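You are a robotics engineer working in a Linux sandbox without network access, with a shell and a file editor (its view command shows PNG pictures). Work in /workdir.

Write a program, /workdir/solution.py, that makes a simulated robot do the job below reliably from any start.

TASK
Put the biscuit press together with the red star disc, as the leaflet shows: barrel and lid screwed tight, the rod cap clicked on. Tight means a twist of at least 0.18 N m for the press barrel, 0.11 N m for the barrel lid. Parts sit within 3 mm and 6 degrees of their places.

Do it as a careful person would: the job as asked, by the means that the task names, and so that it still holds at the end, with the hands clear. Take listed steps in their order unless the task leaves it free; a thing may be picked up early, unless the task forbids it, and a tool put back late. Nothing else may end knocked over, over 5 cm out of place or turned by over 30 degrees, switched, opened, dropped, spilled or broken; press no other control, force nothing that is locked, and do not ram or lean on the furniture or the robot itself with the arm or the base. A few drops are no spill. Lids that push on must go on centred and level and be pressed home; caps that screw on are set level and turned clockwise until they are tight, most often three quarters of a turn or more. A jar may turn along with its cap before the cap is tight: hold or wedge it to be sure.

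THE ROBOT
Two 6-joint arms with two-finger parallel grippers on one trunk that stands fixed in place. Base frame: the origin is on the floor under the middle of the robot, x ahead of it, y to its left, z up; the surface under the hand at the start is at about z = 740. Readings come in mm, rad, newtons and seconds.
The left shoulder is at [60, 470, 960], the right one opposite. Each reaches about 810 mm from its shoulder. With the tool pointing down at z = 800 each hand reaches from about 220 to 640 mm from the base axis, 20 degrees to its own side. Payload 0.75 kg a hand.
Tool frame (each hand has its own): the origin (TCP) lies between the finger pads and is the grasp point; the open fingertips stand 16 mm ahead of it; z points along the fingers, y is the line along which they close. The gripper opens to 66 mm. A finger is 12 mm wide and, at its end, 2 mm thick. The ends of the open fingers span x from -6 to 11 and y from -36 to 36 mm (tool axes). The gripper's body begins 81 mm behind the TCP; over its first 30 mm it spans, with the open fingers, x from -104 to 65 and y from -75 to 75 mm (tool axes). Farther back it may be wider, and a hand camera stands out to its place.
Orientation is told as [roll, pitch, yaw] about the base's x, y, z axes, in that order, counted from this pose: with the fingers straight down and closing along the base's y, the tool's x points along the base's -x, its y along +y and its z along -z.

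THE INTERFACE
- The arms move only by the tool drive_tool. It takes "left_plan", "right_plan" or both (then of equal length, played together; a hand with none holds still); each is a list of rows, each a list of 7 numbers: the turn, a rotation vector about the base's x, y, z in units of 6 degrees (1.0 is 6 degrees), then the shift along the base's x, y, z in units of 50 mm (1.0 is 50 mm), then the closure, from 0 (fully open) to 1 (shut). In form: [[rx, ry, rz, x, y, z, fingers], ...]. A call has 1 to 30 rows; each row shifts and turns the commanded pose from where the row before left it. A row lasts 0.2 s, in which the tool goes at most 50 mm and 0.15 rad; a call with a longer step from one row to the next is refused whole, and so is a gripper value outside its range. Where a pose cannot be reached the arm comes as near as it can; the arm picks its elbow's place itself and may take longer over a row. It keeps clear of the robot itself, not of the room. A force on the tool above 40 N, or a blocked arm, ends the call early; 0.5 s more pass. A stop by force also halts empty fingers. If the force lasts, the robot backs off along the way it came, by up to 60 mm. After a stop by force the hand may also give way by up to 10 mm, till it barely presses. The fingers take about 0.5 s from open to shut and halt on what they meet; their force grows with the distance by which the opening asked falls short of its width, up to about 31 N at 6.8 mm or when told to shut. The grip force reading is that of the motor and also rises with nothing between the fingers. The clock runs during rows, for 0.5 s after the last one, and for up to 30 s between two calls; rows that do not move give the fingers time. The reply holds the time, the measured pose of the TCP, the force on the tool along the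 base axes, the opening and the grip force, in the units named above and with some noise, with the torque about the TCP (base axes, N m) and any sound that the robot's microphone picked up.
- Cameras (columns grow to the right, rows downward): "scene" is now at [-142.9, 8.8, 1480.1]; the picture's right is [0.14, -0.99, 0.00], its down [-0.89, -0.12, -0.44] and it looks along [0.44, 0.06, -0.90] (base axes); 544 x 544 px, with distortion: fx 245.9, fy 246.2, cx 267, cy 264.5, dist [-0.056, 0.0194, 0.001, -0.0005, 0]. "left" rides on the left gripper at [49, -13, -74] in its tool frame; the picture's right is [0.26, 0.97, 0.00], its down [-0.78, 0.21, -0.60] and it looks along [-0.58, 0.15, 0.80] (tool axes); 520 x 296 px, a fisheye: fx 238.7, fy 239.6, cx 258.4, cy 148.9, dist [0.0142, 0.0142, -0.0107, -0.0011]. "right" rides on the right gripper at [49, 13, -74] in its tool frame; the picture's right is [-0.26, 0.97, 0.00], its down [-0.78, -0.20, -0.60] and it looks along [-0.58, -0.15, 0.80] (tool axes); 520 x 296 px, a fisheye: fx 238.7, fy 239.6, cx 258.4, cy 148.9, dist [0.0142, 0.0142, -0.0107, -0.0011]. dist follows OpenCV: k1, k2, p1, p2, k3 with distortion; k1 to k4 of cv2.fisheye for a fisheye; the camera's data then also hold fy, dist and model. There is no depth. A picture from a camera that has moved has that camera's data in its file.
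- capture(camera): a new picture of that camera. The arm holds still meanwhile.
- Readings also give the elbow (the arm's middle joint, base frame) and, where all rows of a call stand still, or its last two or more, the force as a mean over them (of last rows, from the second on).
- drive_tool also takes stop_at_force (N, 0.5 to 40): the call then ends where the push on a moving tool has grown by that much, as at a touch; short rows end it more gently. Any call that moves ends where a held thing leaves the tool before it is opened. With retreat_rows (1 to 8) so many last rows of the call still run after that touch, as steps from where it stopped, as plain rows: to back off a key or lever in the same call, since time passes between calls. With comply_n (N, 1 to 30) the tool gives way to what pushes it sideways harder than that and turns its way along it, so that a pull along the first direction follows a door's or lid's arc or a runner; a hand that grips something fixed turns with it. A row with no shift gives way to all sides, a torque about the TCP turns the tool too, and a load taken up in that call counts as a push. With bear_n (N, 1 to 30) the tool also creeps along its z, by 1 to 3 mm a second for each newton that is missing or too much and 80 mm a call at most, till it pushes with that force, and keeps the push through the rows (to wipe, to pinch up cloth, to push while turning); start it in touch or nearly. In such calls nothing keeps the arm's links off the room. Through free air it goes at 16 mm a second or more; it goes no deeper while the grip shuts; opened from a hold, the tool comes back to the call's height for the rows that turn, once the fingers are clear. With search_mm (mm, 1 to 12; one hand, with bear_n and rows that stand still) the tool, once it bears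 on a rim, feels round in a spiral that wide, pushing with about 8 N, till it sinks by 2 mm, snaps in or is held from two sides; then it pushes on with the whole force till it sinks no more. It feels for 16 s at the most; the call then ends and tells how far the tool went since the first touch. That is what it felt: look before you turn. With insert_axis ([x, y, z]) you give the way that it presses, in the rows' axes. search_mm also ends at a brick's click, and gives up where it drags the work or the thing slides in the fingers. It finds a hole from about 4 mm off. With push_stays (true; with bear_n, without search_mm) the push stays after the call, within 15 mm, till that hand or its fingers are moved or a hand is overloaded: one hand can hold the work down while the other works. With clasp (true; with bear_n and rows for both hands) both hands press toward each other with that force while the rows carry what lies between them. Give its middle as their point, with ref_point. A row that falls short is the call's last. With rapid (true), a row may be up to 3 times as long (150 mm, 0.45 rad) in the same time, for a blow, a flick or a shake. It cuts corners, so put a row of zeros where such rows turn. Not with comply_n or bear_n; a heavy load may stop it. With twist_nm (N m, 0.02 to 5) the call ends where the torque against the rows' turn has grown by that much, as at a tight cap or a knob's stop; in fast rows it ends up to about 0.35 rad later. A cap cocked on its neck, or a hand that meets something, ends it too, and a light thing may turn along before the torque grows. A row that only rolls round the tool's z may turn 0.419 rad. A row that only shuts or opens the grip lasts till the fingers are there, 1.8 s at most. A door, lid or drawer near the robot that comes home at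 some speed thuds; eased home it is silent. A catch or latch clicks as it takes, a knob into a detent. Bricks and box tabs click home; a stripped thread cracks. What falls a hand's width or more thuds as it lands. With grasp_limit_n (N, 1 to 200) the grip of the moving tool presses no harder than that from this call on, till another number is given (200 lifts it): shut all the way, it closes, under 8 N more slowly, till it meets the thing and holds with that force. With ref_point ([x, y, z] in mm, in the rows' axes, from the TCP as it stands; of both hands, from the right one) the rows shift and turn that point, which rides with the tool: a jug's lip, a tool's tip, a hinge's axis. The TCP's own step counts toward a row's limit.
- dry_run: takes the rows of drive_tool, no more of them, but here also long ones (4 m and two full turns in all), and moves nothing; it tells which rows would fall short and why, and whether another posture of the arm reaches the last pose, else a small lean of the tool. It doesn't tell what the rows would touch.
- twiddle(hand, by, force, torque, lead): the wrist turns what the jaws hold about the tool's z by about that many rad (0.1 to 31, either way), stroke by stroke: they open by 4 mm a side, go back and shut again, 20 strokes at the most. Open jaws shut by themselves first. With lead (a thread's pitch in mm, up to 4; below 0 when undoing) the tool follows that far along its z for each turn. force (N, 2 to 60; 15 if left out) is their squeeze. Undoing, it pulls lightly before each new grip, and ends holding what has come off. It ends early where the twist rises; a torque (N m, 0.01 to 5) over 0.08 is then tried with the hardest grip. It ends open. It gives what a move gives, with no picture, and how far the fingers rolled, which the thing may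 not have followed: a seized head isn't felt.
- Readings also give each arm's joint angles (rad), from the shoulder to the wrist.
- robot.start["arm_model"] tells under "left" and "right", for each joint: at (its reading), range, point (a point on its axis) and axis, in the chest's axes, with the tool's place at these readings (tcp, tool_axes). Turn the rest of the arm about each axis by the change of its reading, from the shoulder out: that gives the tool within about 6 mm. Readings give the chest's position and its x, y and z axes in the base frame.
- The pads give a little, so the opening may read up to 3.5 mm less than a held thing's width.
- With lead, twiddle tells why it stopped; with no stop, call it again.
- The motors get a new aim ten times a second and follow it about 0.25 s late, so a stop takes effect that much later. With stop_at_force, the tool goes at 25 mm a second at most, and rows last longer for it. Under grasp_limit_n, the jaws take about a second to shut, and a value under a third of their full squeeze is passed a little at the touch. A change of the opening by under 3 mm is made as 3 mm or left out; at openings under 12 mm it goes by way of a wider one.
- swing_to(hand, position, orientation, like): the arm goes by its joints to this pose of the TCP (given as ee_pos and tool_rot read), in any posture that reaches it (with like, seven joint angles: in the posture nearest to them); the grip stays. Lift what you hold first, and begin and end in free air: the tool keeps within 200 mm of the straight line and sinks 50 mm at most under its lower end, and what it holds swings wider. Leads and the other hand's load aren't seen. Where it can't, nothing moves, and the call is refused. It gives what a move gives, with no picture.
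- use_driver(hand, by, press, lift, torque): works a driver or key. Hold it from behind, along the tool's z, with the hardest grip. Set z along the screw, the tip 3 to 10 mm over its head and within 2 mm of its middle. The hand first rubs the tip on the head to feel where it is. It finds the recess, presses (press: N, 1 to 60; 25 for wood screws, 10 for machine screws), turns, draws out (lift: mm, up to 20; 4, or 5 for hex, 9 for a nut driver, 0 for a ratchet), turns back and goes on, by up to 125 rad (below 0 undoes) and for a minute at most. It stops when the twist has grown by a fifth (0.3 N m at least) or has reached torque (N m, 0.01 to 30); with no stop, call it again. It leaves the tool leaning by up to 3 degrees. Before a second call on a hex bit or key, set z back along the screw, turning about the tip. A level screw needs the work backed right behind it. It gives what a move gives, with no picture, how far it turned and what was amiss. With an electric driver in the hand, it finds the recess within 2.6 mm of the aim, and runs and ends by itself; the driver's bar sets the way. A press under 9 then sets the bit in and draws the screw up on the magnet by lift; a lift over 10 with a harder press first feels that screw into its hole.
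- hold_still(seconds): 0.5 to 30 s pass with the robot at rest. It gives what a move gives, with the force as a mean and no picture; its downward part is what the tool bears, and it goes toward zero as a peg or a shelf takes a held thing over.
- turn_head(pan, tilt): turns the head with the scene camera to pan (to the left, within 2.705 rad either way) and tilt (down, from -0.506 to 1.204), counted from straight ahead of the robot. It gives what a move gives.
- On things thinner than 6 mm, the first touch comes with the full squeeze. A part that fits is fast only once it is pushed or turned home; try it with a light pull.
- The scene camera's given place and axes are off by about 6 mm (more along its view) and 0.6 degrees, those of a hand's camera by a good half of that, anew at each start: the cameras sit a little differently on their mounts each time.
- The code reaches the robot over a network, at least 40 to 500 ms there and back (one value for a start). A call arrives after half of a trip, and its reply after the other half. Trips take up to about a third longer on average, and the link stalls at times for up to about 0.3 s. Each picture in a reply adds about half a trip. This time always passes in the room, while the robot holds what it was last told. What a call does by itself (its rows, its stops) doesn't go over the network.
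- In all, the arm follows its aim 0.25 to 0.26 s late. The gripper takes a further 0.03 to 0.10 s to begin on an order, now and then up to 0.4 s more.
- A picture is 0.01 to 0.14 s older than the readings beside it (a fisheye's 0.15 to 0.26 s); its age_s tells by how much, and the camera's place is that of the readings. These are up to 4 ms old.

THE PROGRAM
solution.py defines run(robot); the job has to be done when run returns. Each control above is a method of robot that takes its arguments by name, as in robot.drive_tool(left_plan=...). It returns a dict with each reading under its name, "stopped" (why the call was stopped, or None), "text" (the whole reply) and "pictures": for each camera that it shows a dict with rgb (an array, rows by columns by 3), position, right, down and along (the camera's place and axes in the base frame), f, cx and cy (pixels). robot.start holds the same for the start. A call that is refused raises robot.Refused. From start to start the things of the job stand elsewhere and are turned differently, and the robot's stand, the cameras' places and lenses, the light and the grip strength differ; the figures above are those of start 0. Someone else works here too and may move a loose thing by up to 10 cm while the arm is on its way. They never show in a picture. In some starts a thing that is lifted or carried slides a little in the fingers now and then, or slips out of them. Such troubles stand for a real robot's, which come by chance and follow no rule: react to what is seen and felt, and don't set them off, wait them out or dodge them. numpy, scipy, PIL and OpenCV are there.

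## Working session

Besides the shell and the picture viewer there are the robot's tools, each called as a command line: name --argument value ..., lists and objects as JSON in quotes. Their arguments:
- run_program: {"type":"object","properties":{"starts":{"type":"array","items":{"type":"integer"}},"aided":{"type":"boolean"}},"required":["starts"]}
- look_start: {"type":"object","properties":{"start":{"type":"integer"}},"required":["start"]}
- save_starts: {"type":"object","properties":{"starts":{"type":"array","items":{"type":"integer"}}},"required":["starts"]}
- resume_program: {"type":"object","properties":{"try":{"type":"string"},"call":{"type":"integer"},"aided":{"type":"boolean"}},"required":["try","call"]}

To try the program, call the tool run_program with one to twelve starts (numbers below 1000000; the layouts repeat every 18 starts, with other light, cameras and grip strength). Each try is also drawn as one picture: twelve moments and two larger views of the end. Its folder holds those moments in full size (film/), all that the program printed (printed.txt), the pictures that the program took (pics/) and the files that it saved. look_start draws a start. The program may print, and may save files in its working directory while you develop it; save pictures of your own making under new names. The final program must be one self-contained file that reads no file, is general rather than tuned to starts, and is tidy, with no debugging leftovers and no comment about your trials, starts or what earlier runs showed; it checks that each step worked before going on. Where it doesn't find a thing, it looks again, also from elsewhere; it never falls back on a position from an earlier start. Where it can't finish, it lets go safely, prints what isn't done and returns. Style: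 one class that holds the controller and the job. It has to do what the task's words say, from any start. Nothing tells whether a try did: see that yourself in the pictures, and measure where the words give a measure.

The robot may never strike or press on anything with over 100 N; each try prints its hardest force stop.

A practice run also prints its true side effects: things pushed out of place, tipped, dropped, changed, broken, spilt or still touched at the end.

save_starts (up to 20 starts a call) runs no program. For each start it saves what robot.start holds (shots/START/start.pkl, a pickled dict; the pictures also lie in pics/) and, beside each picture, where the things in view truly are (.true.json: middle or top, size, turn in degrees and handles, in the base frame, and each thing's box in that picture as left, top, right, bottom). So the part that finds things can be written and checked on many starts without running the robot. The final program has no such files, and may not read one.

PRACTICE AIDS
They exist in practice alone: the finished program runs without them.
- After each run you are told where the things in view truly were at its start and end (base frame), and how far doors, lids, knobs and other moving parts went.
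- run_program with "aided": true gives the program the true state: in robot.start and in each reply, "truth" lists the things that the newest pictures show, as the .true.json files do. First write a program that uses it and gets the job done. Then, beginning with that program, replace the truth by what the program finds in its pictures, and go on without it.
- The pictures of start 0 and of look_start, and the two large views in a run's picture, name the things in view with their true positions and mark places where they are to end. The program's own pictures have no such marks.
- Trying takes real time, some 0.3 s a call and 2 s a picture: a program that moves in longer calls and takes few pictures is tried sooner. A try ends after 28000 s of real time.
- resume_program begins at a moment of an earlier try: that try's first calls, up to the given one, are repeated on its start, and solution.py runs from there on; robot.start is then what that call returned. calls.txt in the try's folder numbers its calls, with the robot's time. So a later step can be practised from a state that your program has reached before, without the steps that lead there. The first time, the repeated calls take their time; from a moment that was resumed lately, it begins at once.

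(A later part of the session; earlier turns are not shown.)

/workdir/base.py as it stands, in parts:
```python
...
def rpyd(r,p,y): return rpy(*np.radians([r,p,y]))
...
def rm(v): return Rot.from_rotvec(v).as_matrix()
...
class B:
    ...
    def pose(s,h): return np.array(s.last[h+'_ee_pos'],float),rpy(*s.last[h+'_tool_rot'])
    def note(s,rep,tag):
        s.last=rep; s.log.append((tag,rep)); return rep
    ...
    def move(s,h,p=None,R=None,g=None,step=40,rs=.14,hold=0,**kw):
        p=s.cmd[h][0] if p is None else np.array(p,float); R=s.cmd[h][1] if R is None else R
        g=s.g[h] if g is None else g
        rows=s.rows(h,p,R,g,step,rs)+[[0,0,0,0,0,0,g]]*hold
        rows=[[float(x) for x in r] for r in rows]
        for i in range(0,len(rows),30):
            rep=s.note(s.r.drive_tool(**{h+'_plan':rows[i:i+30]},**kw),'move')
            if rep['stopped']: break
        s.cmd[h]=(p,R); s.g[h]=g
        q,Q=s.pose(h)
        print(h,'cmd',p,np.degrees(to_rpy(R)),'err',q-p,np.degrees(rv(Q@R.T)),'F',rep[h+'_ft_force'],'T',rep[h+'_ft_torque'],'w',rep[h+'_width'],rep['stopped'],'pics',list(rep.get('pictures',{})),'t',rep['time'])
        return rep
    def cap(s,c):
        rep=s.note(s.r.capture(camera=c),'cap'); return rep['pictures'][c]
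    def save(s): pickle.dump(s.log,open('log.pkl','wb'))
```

View /workdir/v/a.png

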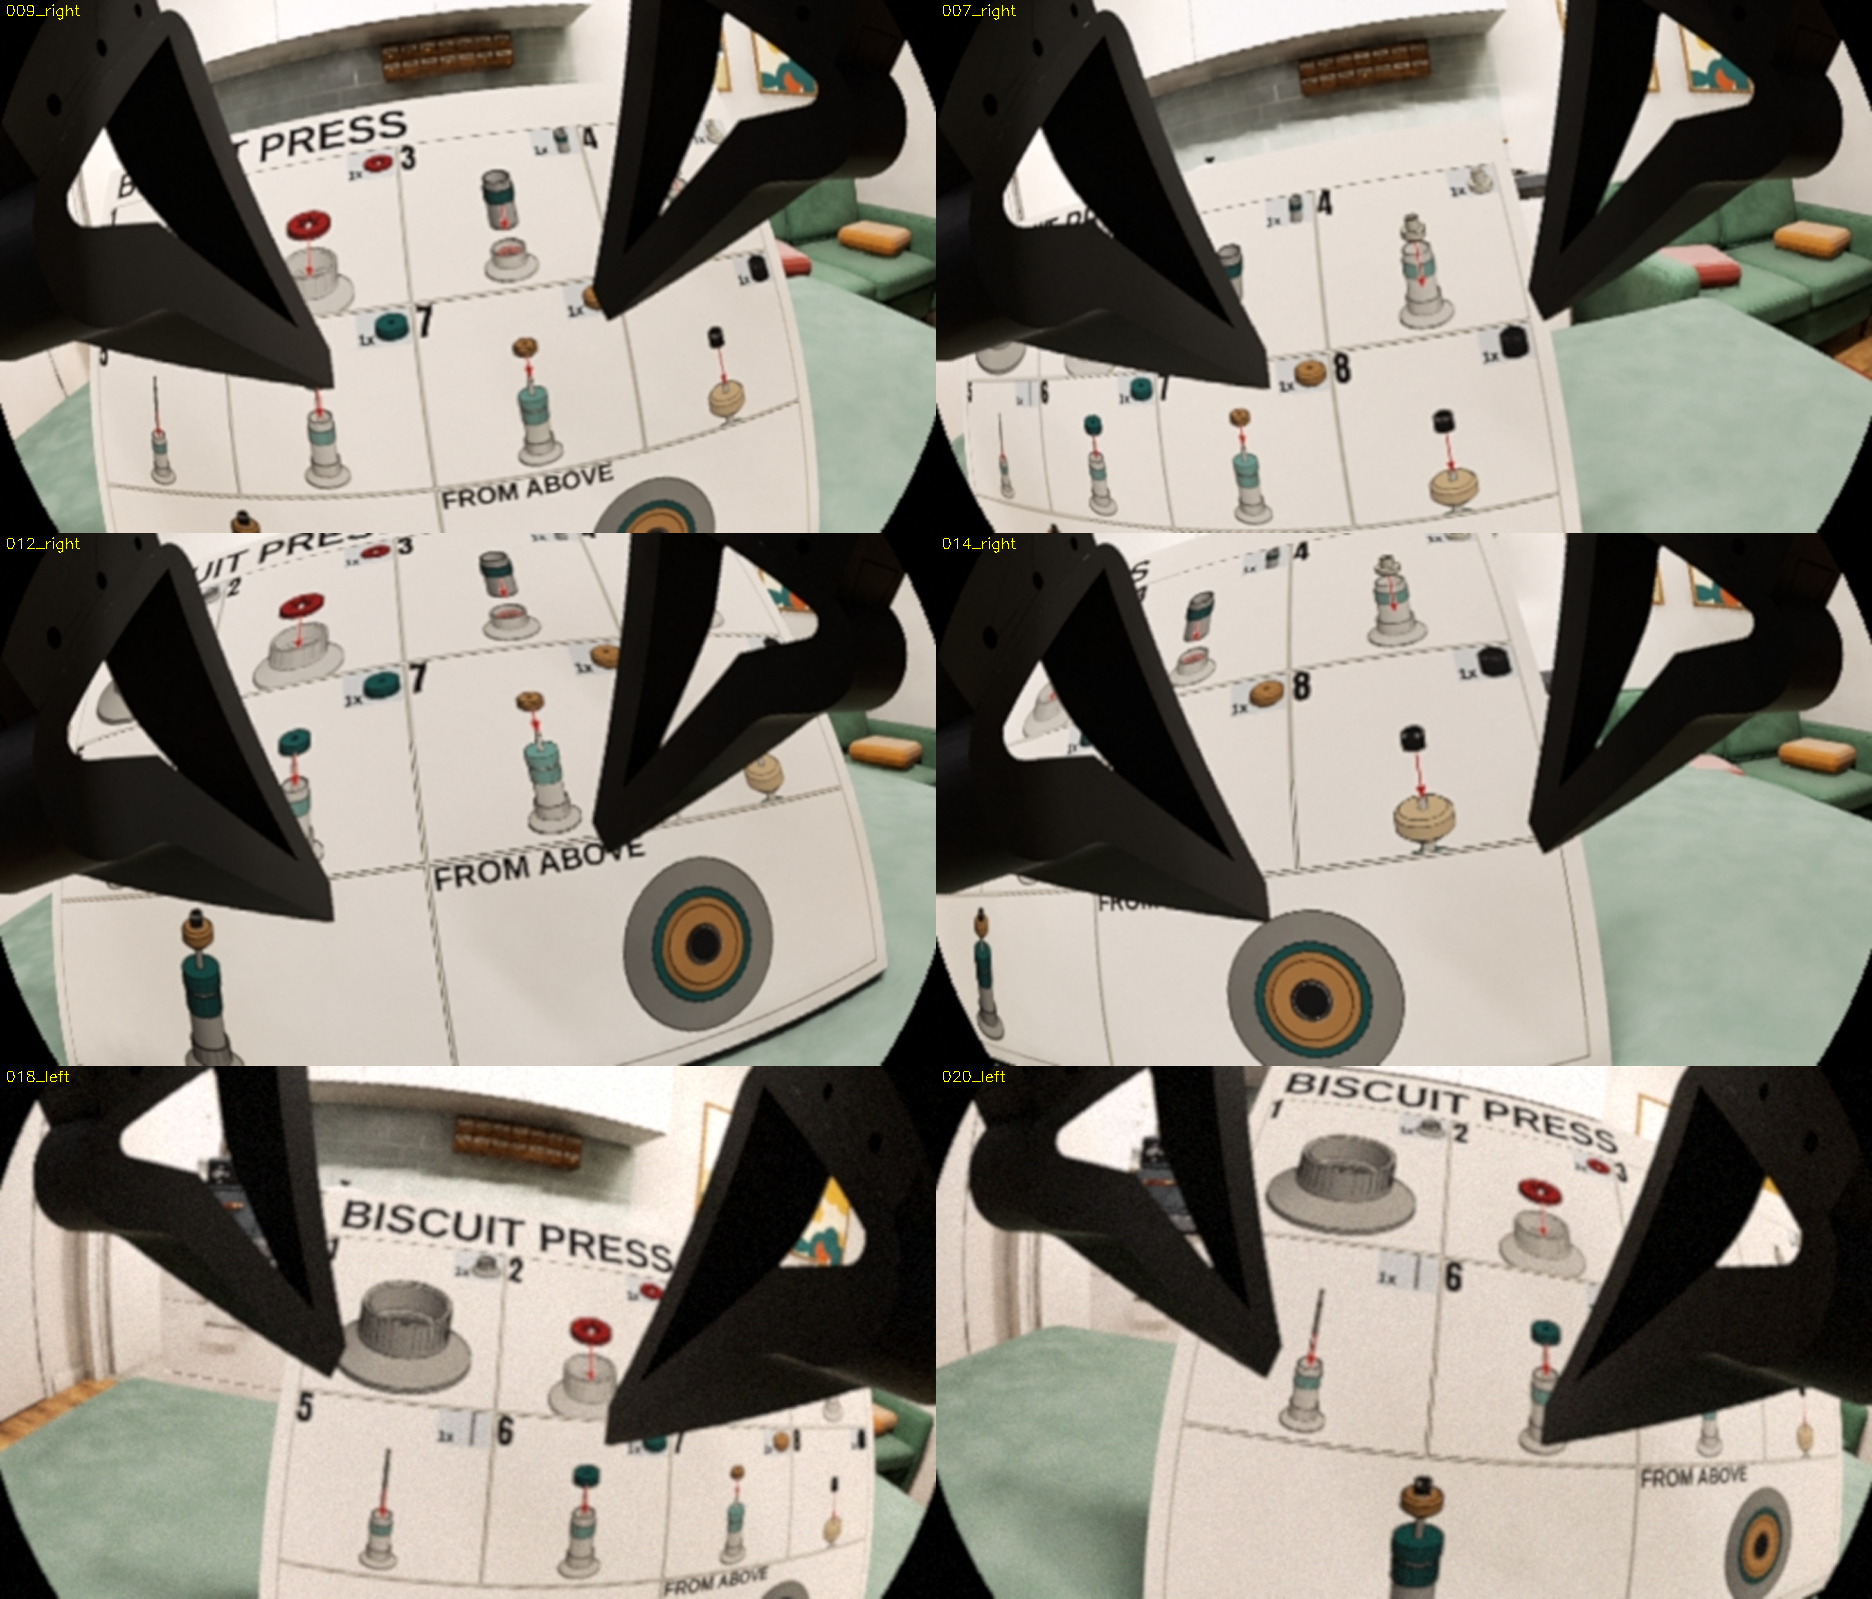

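View /workdir/v/b.png

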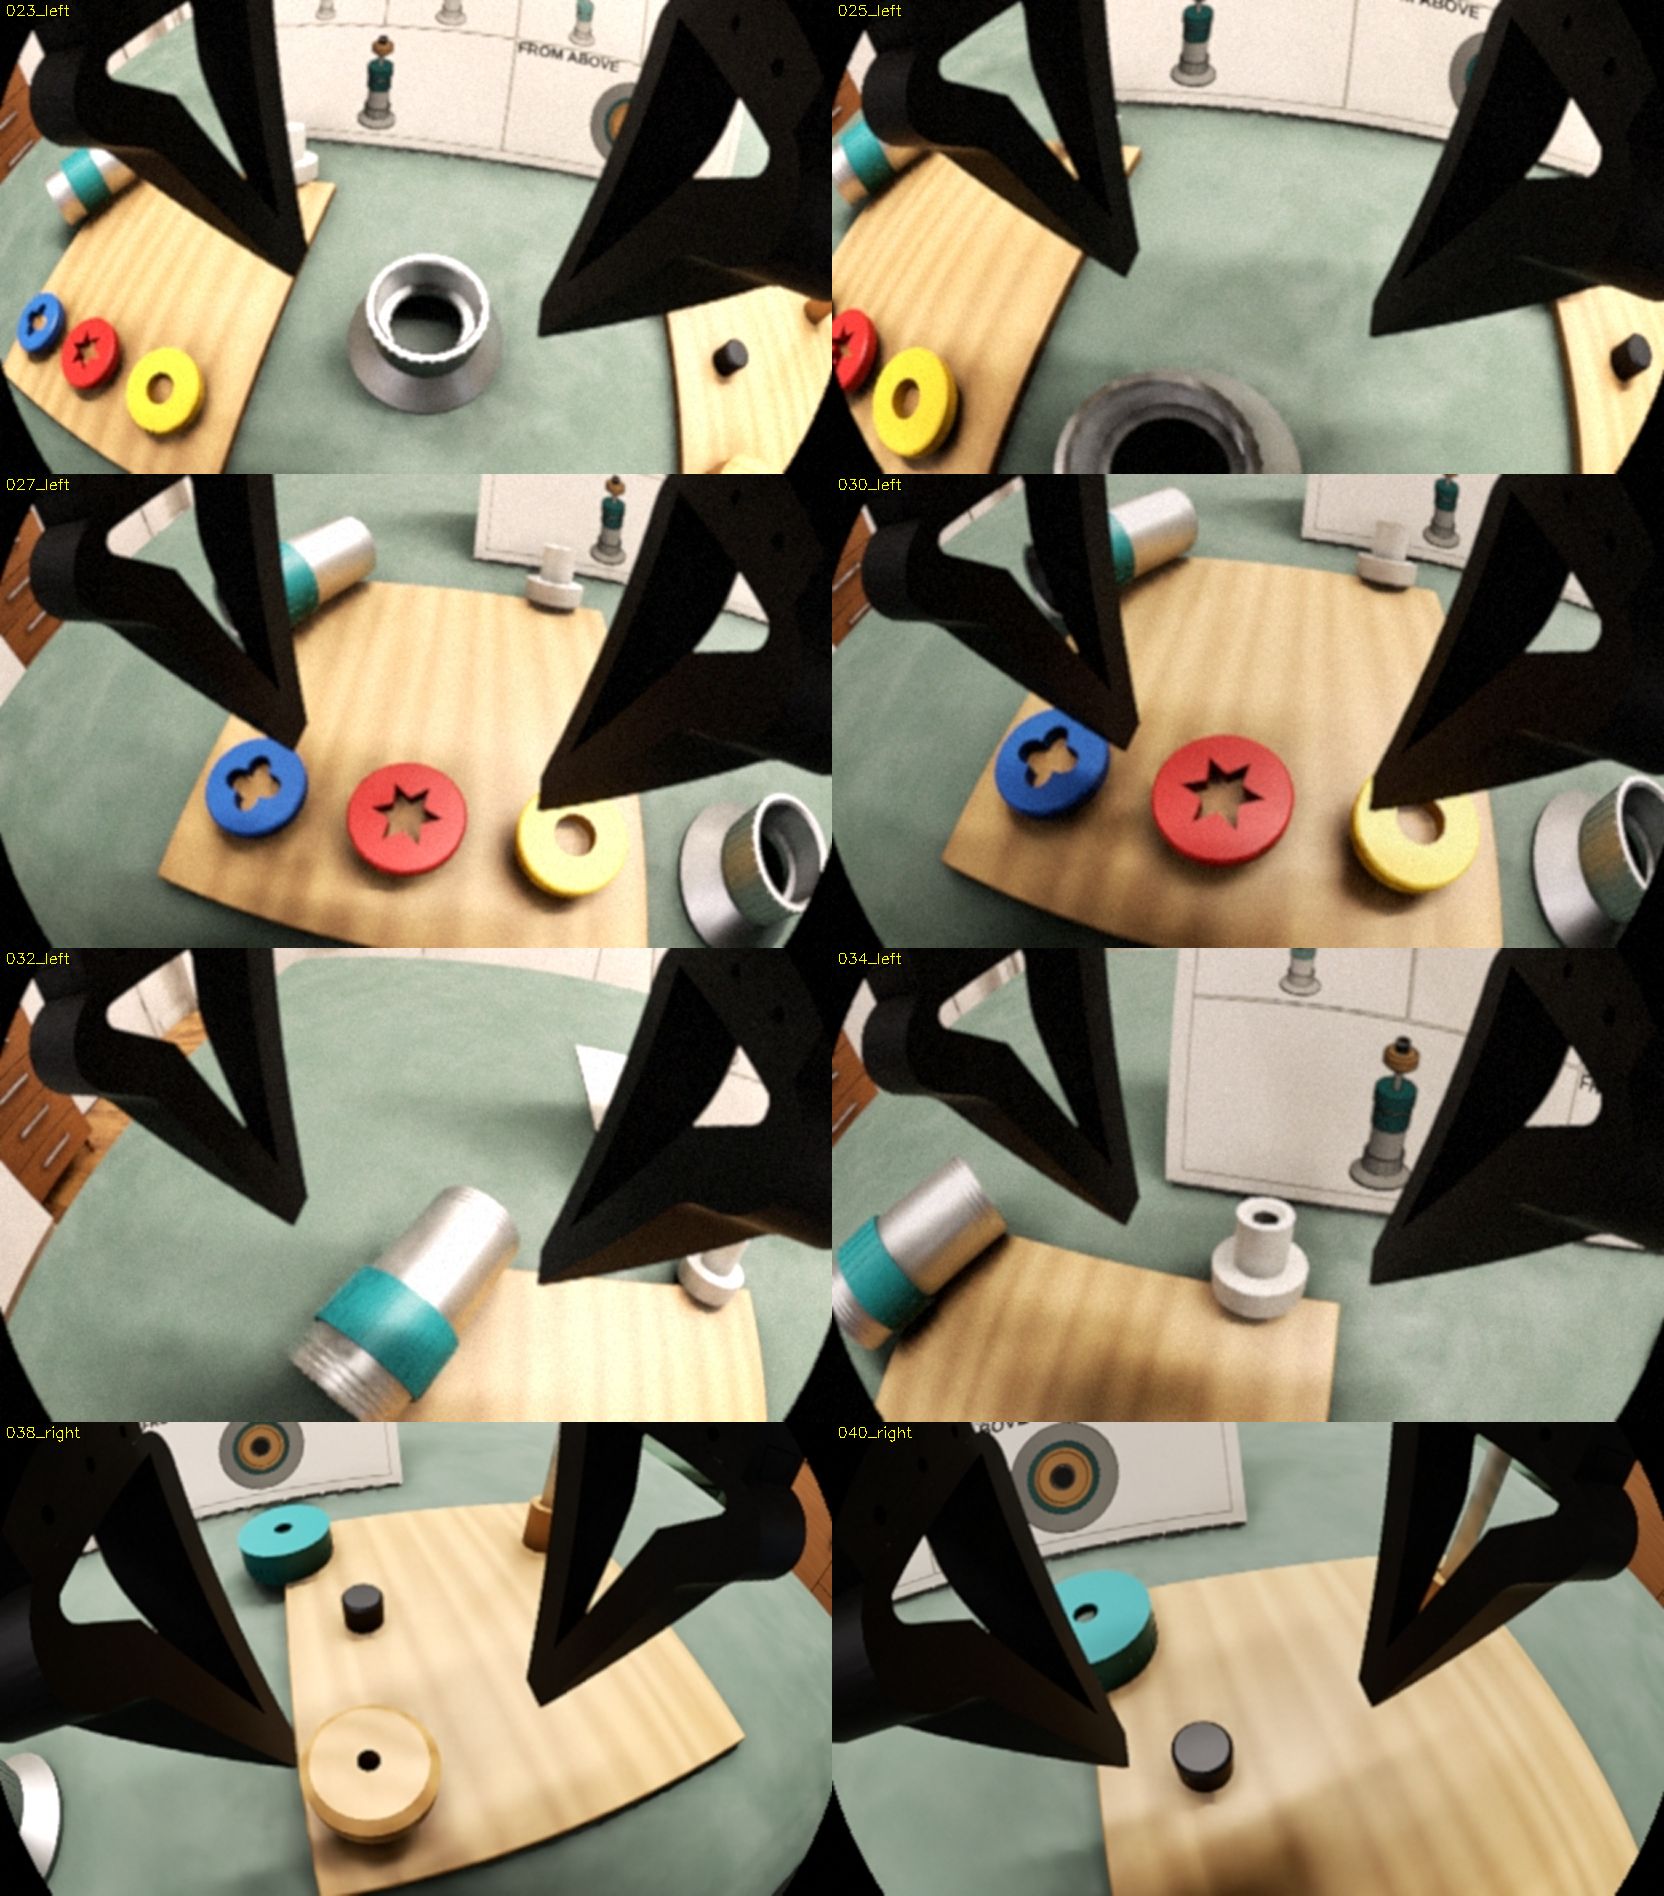

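```bash
cd /workdir; python3 -c "
import pickle,numpy as np
L=pickle.load(open('runs/003_start0/log.pkl','rb'))
for i,(t,r) in enumerate(L):
    if t=='cap' and i in (21,22,23,24):
        print(i,r['text'],r['taken'],{k:v for k,v in list(r['pictures'].values())[0].items() if k!='rgb'})
        for x in r['truth']: print(x)
print(L[20][1].keys(), L[20][1]['truth'][:2] if 'truth' in L[20][1] else None)
import scipy,cv2;print(scipy.__version__,cv2.__version__,np.__version__)
"; which gcc g++ cc; python3 -c "import matplotlib" ; python3 -c "import mujoco"; python3 -c "import numba"; free -g
```

```text
22 taken  {'position': array([238.7, 277.4, 901.6]), 'right': array([-0.2529,  0.9674,  0.0129]), 'down': array([0.7797, 0.1958, 0.5948]), 'along': array([ 0.573 ,  0.1606, -0.8038]), 'f': 238.7, 'cx': 258.4, 'cy': 148.9, 'fy': 239.6, 'dist': array([ 0.0142,  0.0142, -0.0107, -0.0011]), 'model': 'fisheye', 'age_s': 0.193}
{'name': 'biscuit press foot ring', 'centre': [280.0, 121.0, 760.0], 'size': [84.0, 84.0, 40.0], 'yaw': -163.0, 'tilt': 0, 'foot_top_z': [740.0, 780.0]}
{'name': 'red star disc', 'centre': [290.0, 290.0, 760.0], 'size': [46.0, 46.0, 8.0], 'yaw': -90.0, 'tilt': 0, 'foot_top_z': [756.0, 764.0]}
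{'name': 'piston', 'centre': [470.0, 222.0, 765.0], 'size': [40.0, 40.0, 38.0], 'yaw': -105.0, 'tilt': 22, 'foot_top_z': [738.0, 791.0]}
{'name': 'plunger rod', 'centre': [405.0, -205.0, 827.0], 'size': [10.0, 10.0, 159.0], 'yaw': -90.0, 'tilt': 0, 'foot_top_z': [748.0, 907.0]}
{'name': 'wooden palm grip', 'centre': [277.0, -72.0, 760.0], 'size': [46.0, 46.0, 24.0], 'yaw': -72.0, 'tilt': 0, 'foot_top_z': [748.0, 772.0]}
{'name': 'press barrel', 'centre': [424.0, 386.0, 773.0], 'size': [51.0, 51.0, 100.0], 'yaw': -26.0, 'tilt': 87, 'foot_top_z': [745.0, 801.0]}
{'name': 'barrel lid', 'centre': [427.0, -48.0, 758.0], 'size': [55.0, 55.0, 20.0], 'yaw': -13.0, 'tilt': 0, 'foot_top_z': [748.0, 768.0]}
{'name': 'rod cap', 'centre': [361.0, -84.0, 756.0], 'size': [20.0, 20.0, 16.0], 'yaw': -23.0, 'tilt': 0, 'foot_top_z': [748.0, 764.0]}
{'name': 'yellow round disc', 'centre': [290.0, 225.0, 760.0], 'size': [46.0, 46.0, 8.0], 'yaw': -90.0, 'tilt': 0, 'foot_top_z': [756.0, 764.0]}
{'name': 'blue flower disc', 'centre': [290.0, 355.0, 760.0], 'size': [46.0, 46.0, 8.0], 'yaw': -90.0, 'tilt': 0, 'foot_top_z': [756.0, 764.0]}
{'name': 'parts board', 'centre': [350.0, 290.0, 748.0], 'size': [210.0, 220.0, 16.0], 'yaw': -90.0, 'tilt': 0, 'foot_top_z': [740.0, 756.0]}
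{'name': 'parts board', 'centre': [350.0, -150.0, 759.0], 'size': [210.0, 220.0, 38.0], 'yaw': -90.0, 'tilt': 0, 'foot_top_z': [740.0, 778.0]}
{'name': 'leaflet', 'centre': [610.0, 70.0, 873.0], 'size': [420.0, 193.0, 265.0], 'yaw': -90.0, 'tilt': 0, 'foot_top_z': [740.0, 1005.0]}
24 taken  {'position': array([240.1, 276.8, 875.8]), 'right': array([-0.2526,  0.9675, -0.0127]), 'down': array([0.7651, 0.2077, 0.6095]), 'along': array([ 0.5923,  0.1443, -0.7927]), 'f': 238.7, 'cx': 258.4, 'cy': 148.9, 'fy': 239.6, 'dist': array([ 0.0142,  0.0142, -0.0107, -0.0011]), 'model': 'fisheye', 'age_s': 0.211}
{'name': 'biscuit press foot ring', 'centre': [280.0, 121.0, 760.0], 'size': [84.0, 84.0, 40.0], 'yaw': -163.0, 'tilt': 0, 'foot_top_z': [740.0, 780.0]}
{'name': 'red star disc', 'centre': [290.0, 290.0, 760.0], 'size': [46.0, 46.0, 8.0], 'yaw': -90.0, 'tilt': 0, 'foot_top_z': [756.0, 764.0]}
{'name': 'piston', 'centre': [470.0, 222.0, 765.0], 'size': [40.0, 40.0, 38.0], 'yaw': -105.0, 'tilt': 22, 'foot_top_z': [738.0, 791.0]}
{'name': 'plunger rod', 'centre': [405.0, -205.0, 827.0], 'size': [10.0, 10.0, 159.0], 'yaw': -90.0, 'tilt': 0, 'foot_top_z': [748.0, 907.0]}
{'name': 'wooden palm grip', 'centre': [277.0, -72.0, 760.0], 'size': [46.0, 46.0, 24.0], 'yaw': -72.0, 'tilt': 0, 'foot_top_z': [748.0, 772.0]}
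{'name': 'press barrel', 'centre': [424.0, 386.0, 773.0], 'size': [51.0, 51.0, 100.0], 'yaw': -26.0, 'tilt': 87, 'foot_top_z': [745.0, 801.0]}
{'name': 'barrel lid', 'centre': [427.0, -48.0, 758.0], 'size': [55.0, 55.0, 20.0], 'yaw': -13.0, 'tilt': 0, 'foot_top_z': [748.0, 768.0]}
{'name': 'rod cap', 'centre': [361.0, -84.0, 756.0], 'size': [20.0, 20.0, 16.0], 'yaw': -23.0, 'tilt': 0, 'foot_top_z': [748.0, 764.0]}
{'name': 'yellow round disc', 'centre': [290.0, 225.0, 760.0], 'size': [46.0, 46.0, 8.0], 'yaw': -90.0, 'tilt': 0, 'foot_top_z': [756.0, 764.0]}
{'name': 'parts board', 'centre': [350.0, 290.0, 748.0], 'size': [210.0, 220.0, 16.0], 'yaw': -90.0, 'tilt': 0, 'foot_top_z': [740.0, 756.0]}
{'name': 'blue flower disc', 'centre': [290.0, 355.0, 760.0], 'size': [46.0, 46.0, 8.0], 'yaw': -90.0, 'tilt': 0, 'foot_top_z': [756.0, 764.0]}
{'name': 'parts board', 'centre': [350.0, -150.0, 759.0], 'size': [210.0, 220.0, 38.0], 'yaw': -90.0, 'tilt': 0, 'foot_top_z': [740.0, 778.0]}
{'name': 'leaflet', 'centre': [610.0, 70.0, 873.0], 'size': [420.0, 193.0, 265.0], 'yaw': -90.0, 'tilt': 0, 'foot_top_z': [740.0, 1005.0]}
dict_keys(['stopped', 'text', 'taken', 'truth', 'pictures']) [{'name': 'biscuit press foot ring', 'centre': [280.0, 121.0, 760.0], 'size': [84.0, 84.0, 40.0], 'yaw': -163.0, 'tilt': 0, 'foot_top_z': [740.0, 780.0]}, {'name': 'red star disc', 'centre': [290.0, 290.0, 760.0], 'size': [46.0, 46.0, 8.0], 'yaw': -90.0, 'tilt': 0, 'foot_top_z': [756.0, 764.0]}]
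1.16.1 4.12.0 2.3.5
               total        used        free      shared  buff/cache   available
Mem:               3           0           3           0           0           3
Swap:              0           0           0which: no gcc in (/usr/local/sbin:/usr/local/bin:/usr/sbin:/usr/bin:/sbin:/bin)
which: no g++ in (/usr/local/sbin:/usr/local/bin:/usr/sbin:/usr/bin:/sbin:/bin)
which: no cc in (/usr/local/sbin:/usr/local/bin:/usr/sbin:/usr/bin:/sbin:/bin)
Traceback (most recent call last):
  File "<string>", line 1, in <module>
    import matplotlib
ModuleNotFoundError: No module named 'matplotlib'
Traceback (most recent call last):
  File "<string>", line 1, in <module>
    import numba
ModuleNotFoundError: No module named 'numba'
```

```bash
cd /workdir; cat base.py > solution.py; cat >> solution.py <<'E'
def run(robot):
    b=B(robot)
    import builtins
    out=[]
    b.move('left',[300,400,1000],rpyd(0,0,0))
    h='right'
    b.move(h,[400,20,1000],rpyd(0,0,0))
    b.move(h,[400,20,900],rpyd(0,0,0),step=10)
    def st(d,tag,n=1,hold=0,**kw):
        p=b.cmd[h][0]+np.array(d,float); R=b.cmd[h][1]
        rows=b.rows(h,p,R,0.,n=n)+[[0]*7]*hold
        r=b.note(robot.drive_tool(right_plan=[[float(x) for x in q] for q in rows],**kw),tag); b.cmd[h]=(p,R)
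        out.append((tag,p,R,r))
    for ax in range(3):
        e=np.eye(3)[ax]
        for s in [1]*10+[-1]*20+[1]*10: st(e*s*3,f'ax{ax}')
    for k in range(4): st([0,0,0],'still',hold=4)
    for n in (2,4,8,16):
        st([0,0,80],f'up{n}',n); st([0,0,0],'still',hold=4); st([0,0,-80],f'down{n}',n); st([0,0,0],'still',hold=4)
    pickle.dump((robot.start['arm_model'],out),open('out.pkl','wb'))
E
```

```text
(no output)
```

run_program --starts '[1]'

```text
start 1: the program ran to its end; ended at 171 s after 143 calls; force stops 0; side effects: none; picture: runs/004_start1/film.png
truly, at the start (base frame, mm): biscuit press foot ring middle [440.0, 84.0, 760.0], turned -27.0 degrees; red star disc middle [390.0, 290.0, 760.0], turned -90.0 degrees; piston middle [492.0, 175.0, 764.0], turned 115.0 degrees; plunger rod middle [509.0, -228.0, 827.0], turned -91.0 degrees; wooden palm grip middle [381.0, -171.0, 760.0], turned -9.0 degrees; press barrel middle [564.0, 334.0, 772.0], turned -50.0 degrees; barrel lid middle [556.0, 88.0, 750.0], turned 164.0 degrees; rod cap middle [452.0, -242.0, 756.0], turned -6.0 degrees; yellow round disc middle [390.0, 225.0, 760.0], turned -90.0 degrees; blue flower disc middle [390.0, 355.0, 760.0], turned -90.0 degrees; parts board middle [450.0, 290.0, 748.0], turned -90.0 degrees; parts board middle [455.0, -172.0, 759.0], turned -91.0 degrees; leaflet middle [710.0, 70.0, 873.0], turned -90.0 degrees
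truly, at the end (base frame, mm): biscuit press foot ring middle [440.0, 84.0, 760.0], turned -27.0 degrees; red star disc middle [390.0, 290.0, 760.0], turned -90.0 degrees; piston middle [492.0, 175.0, 764.0], turned 115.0 degrees; plunger rod middle [509.0, -228.0, 827.0], turned -91.0 degrees; wooden palm grip middle [381.0, -171.0, 760.0], turned -9.0 degrees; press barrel middle [564.0, 334.0, 772.0], turned -50.0 degrees; barrel lid middle [556.0, 88.0, 750.0], turned 164.0 degrees; rod cap middle [452.0, -242.0, 756.0], turned -6.0 degrees; parts board middle [455.0, -172.0, 759.0], turned -91.0 degrees; blue flower disc middle [390.0, 355.0, 760.0], turned -90.0 degrees; yellow round disc middle [390.0, 225.0, 760.0], turned -90.0 degrees; parts board middle [450.0, 290.0, 748.0], turned -90.0 degrees; leaflet middle [710.0, 70.0, 873.0], turned -90.0 degrees
left cmd [ 300.  400. 1000.] [0. 0. 0.] err [ 2.9 -2.6  2.1] [-0.3  0.1 -0.1] F [2.8, 0.1, 1.9] T [-0.03, -0.09, 0.02] w 65.9 None pics [] t 1.7
right cmd [ 400.   20. 1000.] [0. 0. 0.] err [-39.5 -34.9  24. ] [0.  0.1 0. ] F [-0.3, -1.6, -0.4] T [0.03, -0.02, -0.03] w 65.9 None pics [] t 3.3
right cmd [400.  20. 900.] [0. 0. 0.] err [-41.  -37.1   7.4] [-1.3  0.8  0. ] F [3.7, 6.9, 0.9] T [-0.08, 0.06, 0.02] w 65.9 None pics [] t 6.1
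```

```bash
cd /workdir; cat > kin.py <<'E'
from base import *
def fk(m,q,full=False):
    R=np.eye(3);t=np.zeros(3);ax=[];pt=[]
    for j in range(7):
        if j==2: continue
        a=np.array(m['axis'][j]);a=a/np.linalg.norm(a);p=np.array(m['point'][j])
        ax.append(R@a);pt.append(R@p+t)
        Q=rm(a*(q[j]-m['at'][j])); t=R@(p-Q@p)+t; R=R@Q
    P=R@np.array(m['tcp'])+t
    J=np.array([[*np.cross(a,P-p),*a] for a,p in zip(ax,pt)]).T
    return P+[0,0,960],R@np.array(m['tool_axes']).T,J
E
python3 -c "
from kin import *
m,out=pickle.load(open('runs/004_start1/out.pkl','rb'))
print(out[0][3]['text'])
np.set_printoptions(precision=3)
for tag,p,R,r in out:
    q=np.array(r['right_joint angles'])
    print(tag,p-[400,20,900],np.round(np.array(r['right_ee_pos'])-[359,-17,907],1),r['right_ft_force'],np.delete(q,2),r['stopped'] or '')
" | awk 'NR<25 || NR%2==0 || NR>140'
```

```text
time: 7.1
left_ee_pos: [301.3, 399.6, 1001.4]
left_tool_rot: [-0.005, 0.005, 0.0]
left_ft_force: [2.9, -1.0, 0.4]
left_ft_torque: [0.01, -0.04, -0.02]
left_width: 65.9
left_grasp_force: 0.1
left_joint angles: [0.279, -0.332, 0.0, 2.11, 0.007, 1.368, 0.278]
left_elbow: [20.1, 481.0, 1263.0]
right_ee_pos: [359.9, -17.5, 907.2]
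right_tool_rot: [-0.023, 0.014, 0.0]
right_ft_force: [-1.4, -0.8, -1.9]
right_ft_torque: [0.04, -0.02, -0.02]
right_width: 65.9
right_grasp_force: 0.0
right_joint angles: [0.984, 0.757, 0.0, 0.913, 0.0, 1.497, 0.984]
right_elbow: [197.8, -262.1, 1136.9]
right joints allow a turn about the tool's z of: [1.92, -4.014]
chest position: [0.1, -0.2, 960.1]
chest axes: [[1.0, 0.0, 0.0], [0.0, 1.0, 0.0], [0.0, 0.0, 1.0]]
head pan, tilt: [0.054, 0.867]
ax0 [3. 0. 0.] [ 0.9 -0.5  0.2] [-1.4, -0.8, -1.9] [0.984 0.757 0.913 0.    1.497 0.984] 
ax0 [6. 0. 0.] [ 4.1 -1.1  2.6] [-1.8, -3.4, -0.8] [0.979 0.757 0.906 0.    1.499 0.979] 
ax0 [9. 0. 0.] [7.6 0.3 9.2] [-3.4, -4.0, -1.7] [0.976 0.757 0.883 0.    1.51  0.976] 
ax0 [15.  0.  0.] [13.9 -0.2 15.9] [-3.2, -5.7, -0.2] [0.967 0.761 0.853 0.    1.524 0.965] 
ax0 [21.  0.  0.] [20.2  0.3 15.8] [-4.8, -5.2, -0.9] [0.956 0.784 0.812 0.    1.543 0.956] 
ax0 [27.  0.  0.] [26.5  0.1 15.3] [-3.7, -6.0, -1.7] [0.948 0.806 0.775 0.    1.56  0.946] 
ax0 [27.  0.  0.] [28.9  0.1 15.7] [0.5, 0.1, 1.5] [0.944 0.813 0.759 0.    1.567 0.942] 
ax0 [21.  0.  0.] [23.6 -1.   4.8] [3.8, 5.7, 0.9] [0.951 0.813 0.796 0.    1.55  0.949] 
ax0 [15.  0.  0.] [17.1 -1.4 -3.9] [4.3, 5.4, -0.3] [0.96  0.81  0.831 0.    1.532 0.958] 
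ax0 [9. 0. 0.] [11.  -1.  -2.9] [4.5, 6.2, 0.1] [0.969 0.791 0.862 0.    1.52  0.967] 
ax0 [3. 0. 0.] [ 5.1 -1.1 -2.7] [4.5, 6.1, 0.9] [0.979 0.773 0.894 0.    1.506 0.976] 
ax0 [-3.  0.  0.] [-1.  -1.  -2.3] [4.6, 6.4, 1.1] [0.988 0.757 0.922 0.    1.492 0.986] 
ax0 [-9.  0.  0.] [-7.4 -0.6 -1.6] [3.8, 6.0, 0.2] [0.998 0.742 0.949 0.    1.48  0.997] 
ax0 [-15.   0.   0.] [-13.4  -0.2  -1.2] [4.1, 5.3, 0.8] [1.007 0.726 0.976 0.    1.47  1.005] 
ax0 [-21.   0.   0.] [-18.9  -1.5  -1.9] [3.7, 6.4, 1.0] [1.016 0.709 1.011 0.    1.452 1.014] 
ax0 [-27.   0.   0.] [-25.2  -1.3  -1.4] [3.0, 5.8, -0.4] [1.026 0.695 1.033 0.    1.443 1.025] 
ax0 [-27.   0.   0.] [-28.5  -1.3  -1.2] [-0.5, 0.6, -0.7] [1.031 0.686 1.047 0.    1.436 1.028] 
ax0 [-21.   0.   0.] [-22.5  -0.6   6.4] [-2.8, -2.8, -2.4] [1.023 0.686 1.023 0.    1.449 1.023] 
ax0 [-15.   0.   0.] [-16.2  -0.8  12.7] [-2.0, -4.6, -0.5] [1.012 0.686 1.002 0.    1.457 1.012] 
ax0 [-9.  0.  0.] [-9.7 -0.3 16. ] [-4.5, -5.6, -0.7] [1.002 0.695 0.974 0.    1.47  1.002] 
ax0 [-3.  0.  0.] [-4.2  0.1 16.3] [-3.4, -5.8, -2.1] [0.995 0.712 0.942 0.    1.485 0.993] 
ax1 [0. 3. 0.] [ 0.5  1.8 15.8] [-3.4, -4.7, -0.1] [0.99  0.731 0.908 0.    1.499 0.99 ] 
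ax1 [0. 9. 0.] [ 2.1  7.7 15.7] [-4.1, -6.6, -1.2] [0.991 0.761 0.855 0.    1.524 0.99 ] 
ax1 [ 0. 15.  0.] [ 1.6 13.3 16. ] [-3.8, -6.4, -2.0] [0.998 0.787 0.808 0.    1.545 0.997] 
ax1 [ 0. 21.  0.] [ 2.1 19.4 15.5] [-3.3, -6.8, -1.8] [1.004 0.82  0.747 0.    1.573 1.   ] 
ax1 [ 0. 27.  0.] [ 1.3 25.4 16. ] [-4.3, -7.7, -1.5] [1.011 0.848 0.691 0.    1.599 1.007] 
ax1 [ 0. 27.  0.] [ 1.1 27.   9.9] [3.0, 4.4, 1.6] [1.012 0.871 0.67  0.    1.607 1.011] 
ax1 [ 0. 21.  0.] [-0.7 21.3 -4.2] [5.0, 8.2, 0.4] [1.009 0.866 0.726 0.    1.583 1.009] 
ax1 [ 0. 15.  0.] [-0.9 15.6 -4.2] [3.8, 7.3, 0.1] [1.005 0.834 0.785 0.    1.555 1.004] 
ax1 [0. 9. 0.] [-0.3  9.1 -4.4] [4.1, 6.5, 0.2] [0.997 0.805 0.841 0.    1.529 0.997] 
ax1 [0. 3. 0.] [-0.5  3.4 -3.4] [4.4, 6.6, 0.4] [0.993 0.778 0.89  0.    1.506 0.991] 
ax1 [ 0. -3.  0.] [-0.8 -2.5 -2.5] [4.0, 5.9, 0.5] [0.986 0.752 0.934 0.    1.489 0.986] 
ax1 [ 0. -9.  0.] [-0.2 -8.8 -1.9] [3.5, 6.8, 1.3] [0.979 0.728 0.976 0.    1.468 0.979] 
ax1 [  0. -15.   0.] [ -0.3 -14.4  -0.9] [3.9, 6.7, 0.4] [0.974 0.705 1.012 0.    1.452 0.972] 
ax1 [  0. -21.   0.] [ -0.4 -20.   -1.3] [3.8, 5.7, 0.1] [0.967 0.686 1.051 0.    1.436 0.967] 
ax1 [  0. -27.   0.] [ -0.4 -26.   -1. ] [2.7, 6.1, 1.1] [0.96  0.665 1.087 0.    1.419 0.96 ] 
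ax1 [  0. -27.   0.] [  0.3 -29.5  -0.1] [-0.7, -0.9, -1.1] [0.956 0.653 1.107 0.    1.412 0.956] 
ax1 [  0. -21.   0.] [  1.1 -24.    9.1] [-2.1, -3.9, -1.5] [0.96  0.651 1.075 0.    1.426 0.958] 
ax1 [  0. -15.   0.] [  1.4 -17.5  16.2] [-3.4, -4.8, -1.7] [0.967 0.66  1.038 0.    1.442 0.965] 
ax1 [ 0. -9.  0.] [  1.4 -11.6  16.4] [-2.8, -5.1, -1.8] [0.974 0.681 0.997 0.    1.461 0.97 ] 
ax1 [ 0. -3.  0.] [ 1.8 -5.2 16.8] [-3.3, -6.1, -0.5] [0.979 0.705 0.953 0.    1.48  0.977] 
ax2 [0. 0. 3.] [ 1.6 -1.7 18. ] [-3.0, -5.6, -1.1] [0.983 0.721 0.922 0.    1.499 0.981] 
ax2 [0. 0. 9.] [ 1.4 -1.6 23. ] [-3.2, -6.1, -1.3] [0.984 0.721 0.904 0.    1.518 0.981] 
ax2 [ 0.  0. 15.] [ 1.4 -1.7 27.7] [-2.6, -4.7, -1.9] [0.984 0.723 0.887 0.    1.536 0.981] 
ax2 [ 0.  0. 21.] [ 1.5 -1.3 34.3] [-3.3, -5.7, -1.8] [0.984 0.723 0.864 0.    1.557 0.981] 
ax2 [ 0.  0. 27.] [ 1.5 -1.3 40.2] [-3.7, -5.3, -2.3] [0.984 0.723 0.843 0.    1.578 0.983] 
ax2 [ 0.  0. 27.] [ 1.7 -1.  43.5] [-0.4, -1.2, 1.4] [0.984 0.724 0.833 0.    1.587 0.983] 
ax2 [ 0.  0. 21.] [ 2.2  0.3 38.2] [0.9, 2.2, 2.2] [0.984 0.724 0.848 0.    1.566 0.983] 
ax2 [ 0.  0. 15.] [ 2.2  0.4 32.4] [1.6, 2.1, 1.9] [0.984 0.724 0.867 0.    1.545 0.983] 
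ax2 [0. 0. 9.] [ 2.2  0.5 27. ] [1.6, 2.6, 1.4] [0.984 0.724 0.883 0.    1.527 0.983] 
ax2 [0. 0. 3.] [ 2.   0.1 19.7] [1.8, 1.8, 1.7] [0.984 0.724 0.908 0.    1.504 0.983] 
ax2 [ 0.  0. -3.] [ 1.8  0.  14.8] [1.7, 1.9, 0.9] [0.984 0.726 0.923 0.    1.487 0.983] 
ax2 [ 0.  0. -9.] [ 2.   0.5 10.5] [2.3, 1.1, 1.1] [0.986 0.726 0.937 0.    1.47  0.983] 
ax2 [  0.   0. -15.] [1.6 0.4 5.2] [1.4, 2.1, 2.2] [0.986 0.726 0.955 0.    1.452 0.983] 
ax2 [  0.   0. -21.] [1.7 0.6 0. ] [0.3, 0.4, 0.4] [0.986 0.73  0.965 0.    1.435 0.983] 
ax2 [  0.   0. -27.] [ 1.7  0.8 -5. ] [0.0, 2.1, 1.9] [0.986 0.731 0.979 0.    1.417 0.983] 
ax2 [  0.   0. -27.] [ 1.7  0.6 -9. ] [-0.2, -1.8, 0.9] [0.986 0.735 0.986 0.    1.41  0.983] 
ax2 [  0.   0. -21.] [ 0.2 -1.5 -8.2] [-3.6, -3.9, -1.4] [0.986 0.737 0.983 0.    1.428 0.983] 
ax2 [  0.   0. -15.] [-0.4 -2.4 -5.9] [-2.6, -3.7, -1.6] [0.986 0.737 0.974 0.    1.442 0.983] 
ax2 [ 0.  0. -9.] [-0.4 -2.3 -2.1] [-1.9, -3.8, -0.1] [0.986 0.737 0.96  0.    1.459 0.983] 
ax2 [ 0.  0. -3.] [-0.2 -1.9  3.9] [-2.5, -3.6, -1.2] [0.986 0.737 0.941 0.    1.478 0.983] 
ax2 [0. 0. 0.] [ 0.1 -1.6  7.5] [-2.1, -3.5, -1.7] [0.986 0.737 0.929 0.    1.491 0.983] 
still [0. 0. 0.] [ 0.2 -1.4  8. ] [-0.8, -2.0, -1.0] [0.986 0.737 0.927 0.    1.491 0.983] 
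still [0. 0. 0.] [ 0.1 -1.1  8.4] [-0.8, -3.1, -1.6] [0.986 0.737 0.927 0.    1.491 0.983] 
still [0. 0. 0.] [ 0.2 -0.9  8.7] [-1.9, -1.3, -0.5] [0.986 0.737 0.925 0.    1.492 0.983] 
still [0. 0. 0.] [ 0.4 -0.9  8.9] [-1.2, -1.5, -1.1] [0.986 0.737 0.925 0.    1.492 0.983] 
up2 [ 0.  0. 80.] [ 1.4  0.  94.3] [-3.5, -5.9, -1.5] [0.986 0.759 0.595 0.    1.784 0.984] 
still [ 0.  0. 80.] [ 1.4  0.3 95.8] [-5.1, -5.7, -1.9] [0.986 0.764 0.581 0.    1.792 0.984] 
down2 [0. 0. 0.] [ 0.5 -0.4 -0.5] [4.5, 6.1, 0.2] [0.986 0.763 0.908 0.    1.503 0.984] 
still [0. 0. 0.] [ 0.3 -0.5 -1.2] [3.3, 5.9, 0.7] [0.986 0.761 0.911 0.    1.497 0.984] 
up4 [ 0.  0. 80.] [ 1.1 -0.1 95.4] [-3.6, -7.1, -1.8] [0.986 0.761 0.59  0.    1.789 0.984] 
still [ 0.  0. 80.] [ 0.9  0.2 96.2] [-3.7, -5.6, -2.5] [0.986 0.763 0.583 0.    1.792 0.984] 
down4 [0. 0. 0.] [ 0.  -0.8 -1.3] [2.9, 6.2, -0.1] [0.986 0.761 0.913 0.    1.499 0.984] 
still [0. 0. 0.] [ 0.1 -0.8 -1.4] [3.0, 4.7, 0.4] [0.986 0.759 0.916 0.    1.496 0.984] 
up8 [ 0.  0. 80.] [ 2.1  1.4 96. ] [-4.2, -6.0, -3.1] [0.986 0.78  0.55  0.    1.81  0.984] 
still [ 0.  0. 80.] [ 2.1  1.5 96. ] [-1.5, -3.1, -1.4] [0.986 0.782 0.548 0.    1.81  0.984] 
down8 [0. 0. 0.] [0.4 0.  0.7] [4.2, 5.4, -0.2] [0.986 0.759 0.908 0.    1.501 0.984] 
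still [0. 0. 0.] [ 0.4 -0.2  0.1] [3.3, 5.2, 0.2] [0.986 0.759 0.911 0.    1.497 0.984] 
up16 [ 0.  0. 80.] [ 1.2  0.2 95.7] [-3.7, -6.7, -3.3] [0.986 0.764 0.581 0.    1.794 0.984] 
still [ 0.  0. 80.] [ 1.1  0.2 96.7] [-4.0, -4.9, -2.3] [0.986 0.764 0.576 0.    1.796 0.984] 
down16 [0. 0. 0.] [ 0.6 -0.2  0.8] [3.3, 5.7, 0.3] [0.986 0.757 0.911 0.    1.497 0.984] 
still [0. 0. 0.] [ 0.5 -0.4  0.7] [3.4, 5.1, 0.6] [0.986 0.757 0.913 0.    1.497 0.984] 
```

```bash
cd /workdir; cat > vis0.py <<'E'
from base import *
import json
from scipy.ndimage import map_coordinates
def unit(v): v=np.asarray(v,float); return v/np.linalg.norm(v,axis=-1,keepdims=True)
def camRT(p):
    R=np.array([p['right'],p['down'],p['along']],float).T
    U,_,V=np.linalg.svd(R); return U@V,np.array(p['position'],float)
def project(p,X):
    x,y,z=X[...,0],X[...,1],X[...,2]; k=p['dist']
    if p['model']=='fisheye':
        r=np.hypot(x,y)+1e-9; t=np.arctan2(r,z); t2=t*t
        s=t*(1+t2*(k[0]+t2*(k[1]+t2*(k[2]+t2*k[3]))))/r; u,v=x*s,y*s
    else:
        x,y=x/z,y/z; r2=x*x+y*y; s=1+r2*(k[0]+r2*(k[1]+r2*k[4]))
        u=x*s+2*k[2]*x*y+k[3]*(r2+2*x*x); v=y*s+k[2]*(r2+2*y*y)+2*k[3]*x*y
    return np.stack([u*p['f']+p['cx'],v*p['fy']+p['cy']],-1)
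def rays(p,uv):
    uv=np.asarray(uv,float).reshape(-1,1,2); K=np.array([[p['f'],0,p['cx']],[0,p['fy'],p['cy']],[0,0,1.]])
    if p['model']=='fisheye':
        d=(uv[:,0]-[p['cx'],p['cy']])/[p['f'],p['fy']]; td=np.linalg.norm(d,axis=1)+1e-12; t=td.copy(); k=p['dist']
        for _ in range(8): t2=t*t; t=td/(1+t2*(k[0]+t2*(k[1]+t2*(k[2]+t2*k[3]))))
        return np.c_[d*(np.sin(t)/td)[:,None],np.cos(t)]
    n=cv2.undistortPoints(uv,K,np.array(p['dist'],float))[:,0]
    return unit(np.c_[n,np.ones(len(n))])
def loadpic(f):
    p=json.load(open(f[:-4]+'.json')); p['rgb']=cv2.imread(f)[:,:,::-1].copy(); return p
def frame(a):
    a=unit(a); x=unit(np.cross([0,1,0] if abs(a[1])<.9 else [1,0,0],a)); return np.c_[x,np.cross(a,x),a]
def rectify(p,d,up,f=600,n=400):
    """pinhole view along camera-frame direction d"""
    z=unit(d); x=unit(np.cross(z,up)); y=np.cross(z,x)
    u,v=np.meshgrid(np.arange(n)-(n-1)/2,np.arange(n)-(n-1)/2)
    X=u[...,None]*x+v[...,None]*y+f*z
    m=project(p,X).astype(np.float32)
    return cv2.remap(p['rgb'],m[...,0],m[...,1],cv2.INTER_CUBIC)
E
cat base.py > solution.py; cat >> solution.py <<'E'
def run(robot):
    b=B(robot)
    T={}
    def look(h,name,dz,dist,pitch,yaw,up=0):
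        r=b.cap('scene') if not T else None
        for t in b.last.get('truth',[]): T[t['name']]=t
        c=np.array(T[name]['centre'])+[0,0,dz]
        R=rpyd(0,pitch,yaw); s=1 if h=='right' else -1
        d=np.array([-0.35,-0.1*s,0.93]); 
        p=c-R@(np.array([49,13*s,-74])+d*dist)
        b.move(h,p,R,step=25); 
        q,_=b.pose(h); 
        if np.linalg.norm(q-p)>30: b.cmd[h]=b.pose(h)
        b.cap(h); b.log[-1]=((name,h),b.log[-1][1],b.log[-2][1])
    b.move('left',[300,400,1000],rpyd(0,0,0))
    b.move('right',[300,-350,1020],rpyd(0,0,0))
    L,Rr='left','right'
    for a in ((200,0,-30),(150,0,-30),(130,15,-30),(130,-20,-40),(150,-35,-45)): look(L,'biscuit press foot ring',20,*a)
    for a in ((160,0,0),(120,0,0),(130,15,-30),(130,-30,-40)): look(L,'red star disc',0,*a)
    for a in ((160,0,0),(130,0,0),(130,15,-30),(130,-30,-20)): look(L,'piston',15,*a)
    for a in ((200,0,0),(170,0,-40),(170,0,40),(170,15,90),(170,-30,-20),(170,-30,20)): look(L,'press barrel',15,*a)
    b.move('left',[300,400,950],rpyd(0,0,0))
    for a in ((200,0,30),(150,0,30),(130,15,30),(130,-20,40)): look(Rr,'biscuit press foot ring',20,*a)
    for n in ('barrel lid','wooden palm grip','rod cap'):
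        for a in ((170,0,30),(125,0,30),(130,15,30),(130,-25,30)): look(Rr,n,8,*a)
    b.move('right',[250,-250,950],rpyd(0,0,0))
    for a in ((10,190,-50,30),(60,130,-50,30),(70,120,-20,30),(80,150,0,30)): look(Rr,'plunger rod',*a)
    b.move('right',[280,-300,1000],rpyd(0,-70,30))
    for g in (0,.25,.5,.75,1):
        b.move('right',g=g,hold=4); b.cap('right'); b.log[-1]=(('finger','right'),b.log[-1][1],b.log[-2][1])
    b.save()
E
sed -i "s/^        print(h,'cmd'/        0 and print(h,'cmd'/" solution.py
```

```text
(no output)
```

run_program --starts '[11]' --aided true

```text
start 11: the program ran to its end; ended at 114 s after 94 calls; force stops 0; side effects: none; picture: runs/005_start11/film.png
truly, at the start (base frame, mm): biscuit press foot ring middle [380.0, 38.0, 760.0], turned 47.0 degrees; red star disc middle [290.0, 240.0, 760.0], turned -90.0 degrees; piston middle [395.0, 195.0, 767.0], turned -90.0 degrees; plunger rod middle [409.0, -259.0, 827.0], turned -94.0 degrees; wooden palm grip middle [309.0, -265.0, 760.0], turned -49.0 degrees; press barrel middle [432.0, 327.0, 774.0], turned -175.0 degrees; barrel lid middle [423.0, -115.0, 758.0], turned 69.0 degrees; rod cap middle [265.0, -203.0, 756.0], turned 44.0 degrees; parts board middle [357.0, -200.0, 759.0], turned -94.0 degrees; yellow round disc middle [290.0, 175.0, 760.0], turned -90.0 degrees; leaflet middle [606.0, -51.0, 873.0], turned -86.0 degrees; parts board middle [350.0, 240.0, 748.0], turned -90.0 degrees; blue flower disc middle [290.0, 305.0, 760.0], turned -90.0 degrees
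truly, at the end (base frame, mm): biscuit press foot ring middle [380.0, 38.0, 760.0], turned 47.0 degrees; red star disc middle [290.0, 240.0, 760.0], turned -90.0 degrees; piston middle [395.0, 195.0, 767.0], turned -90.0 degrees; plunger rod middle [409.0, -259.0, 827.0], turned -94.0 degrees; wooden palm grip middle [309.0, -265.0, 760.0], turned -49.0 degrees; press barrel middle [432.0, 327.0, 774.0], turned -175.0 degrees; barrel lid middle [423.0, -115.0, 758.0], turned 69.0 degrees; rod cap middle [265.0, -203.0, 756.0], turned 44.0 degrees; blue flower disc middle [290.0, 305.0, 760.0], turned -90.0 degrees; parts board middle [350.0, 240.0, 748.0], turned -90.0 degrees; parts board middle [357.0, -200.0, 759.0], turned -94.0 degrees; yellow round disc middle [290.0, 175.0, 760.0], turned -90.0 degrees; leaflet middle [606.0, -51.0, 873.0], turned -86.0 degrees
```

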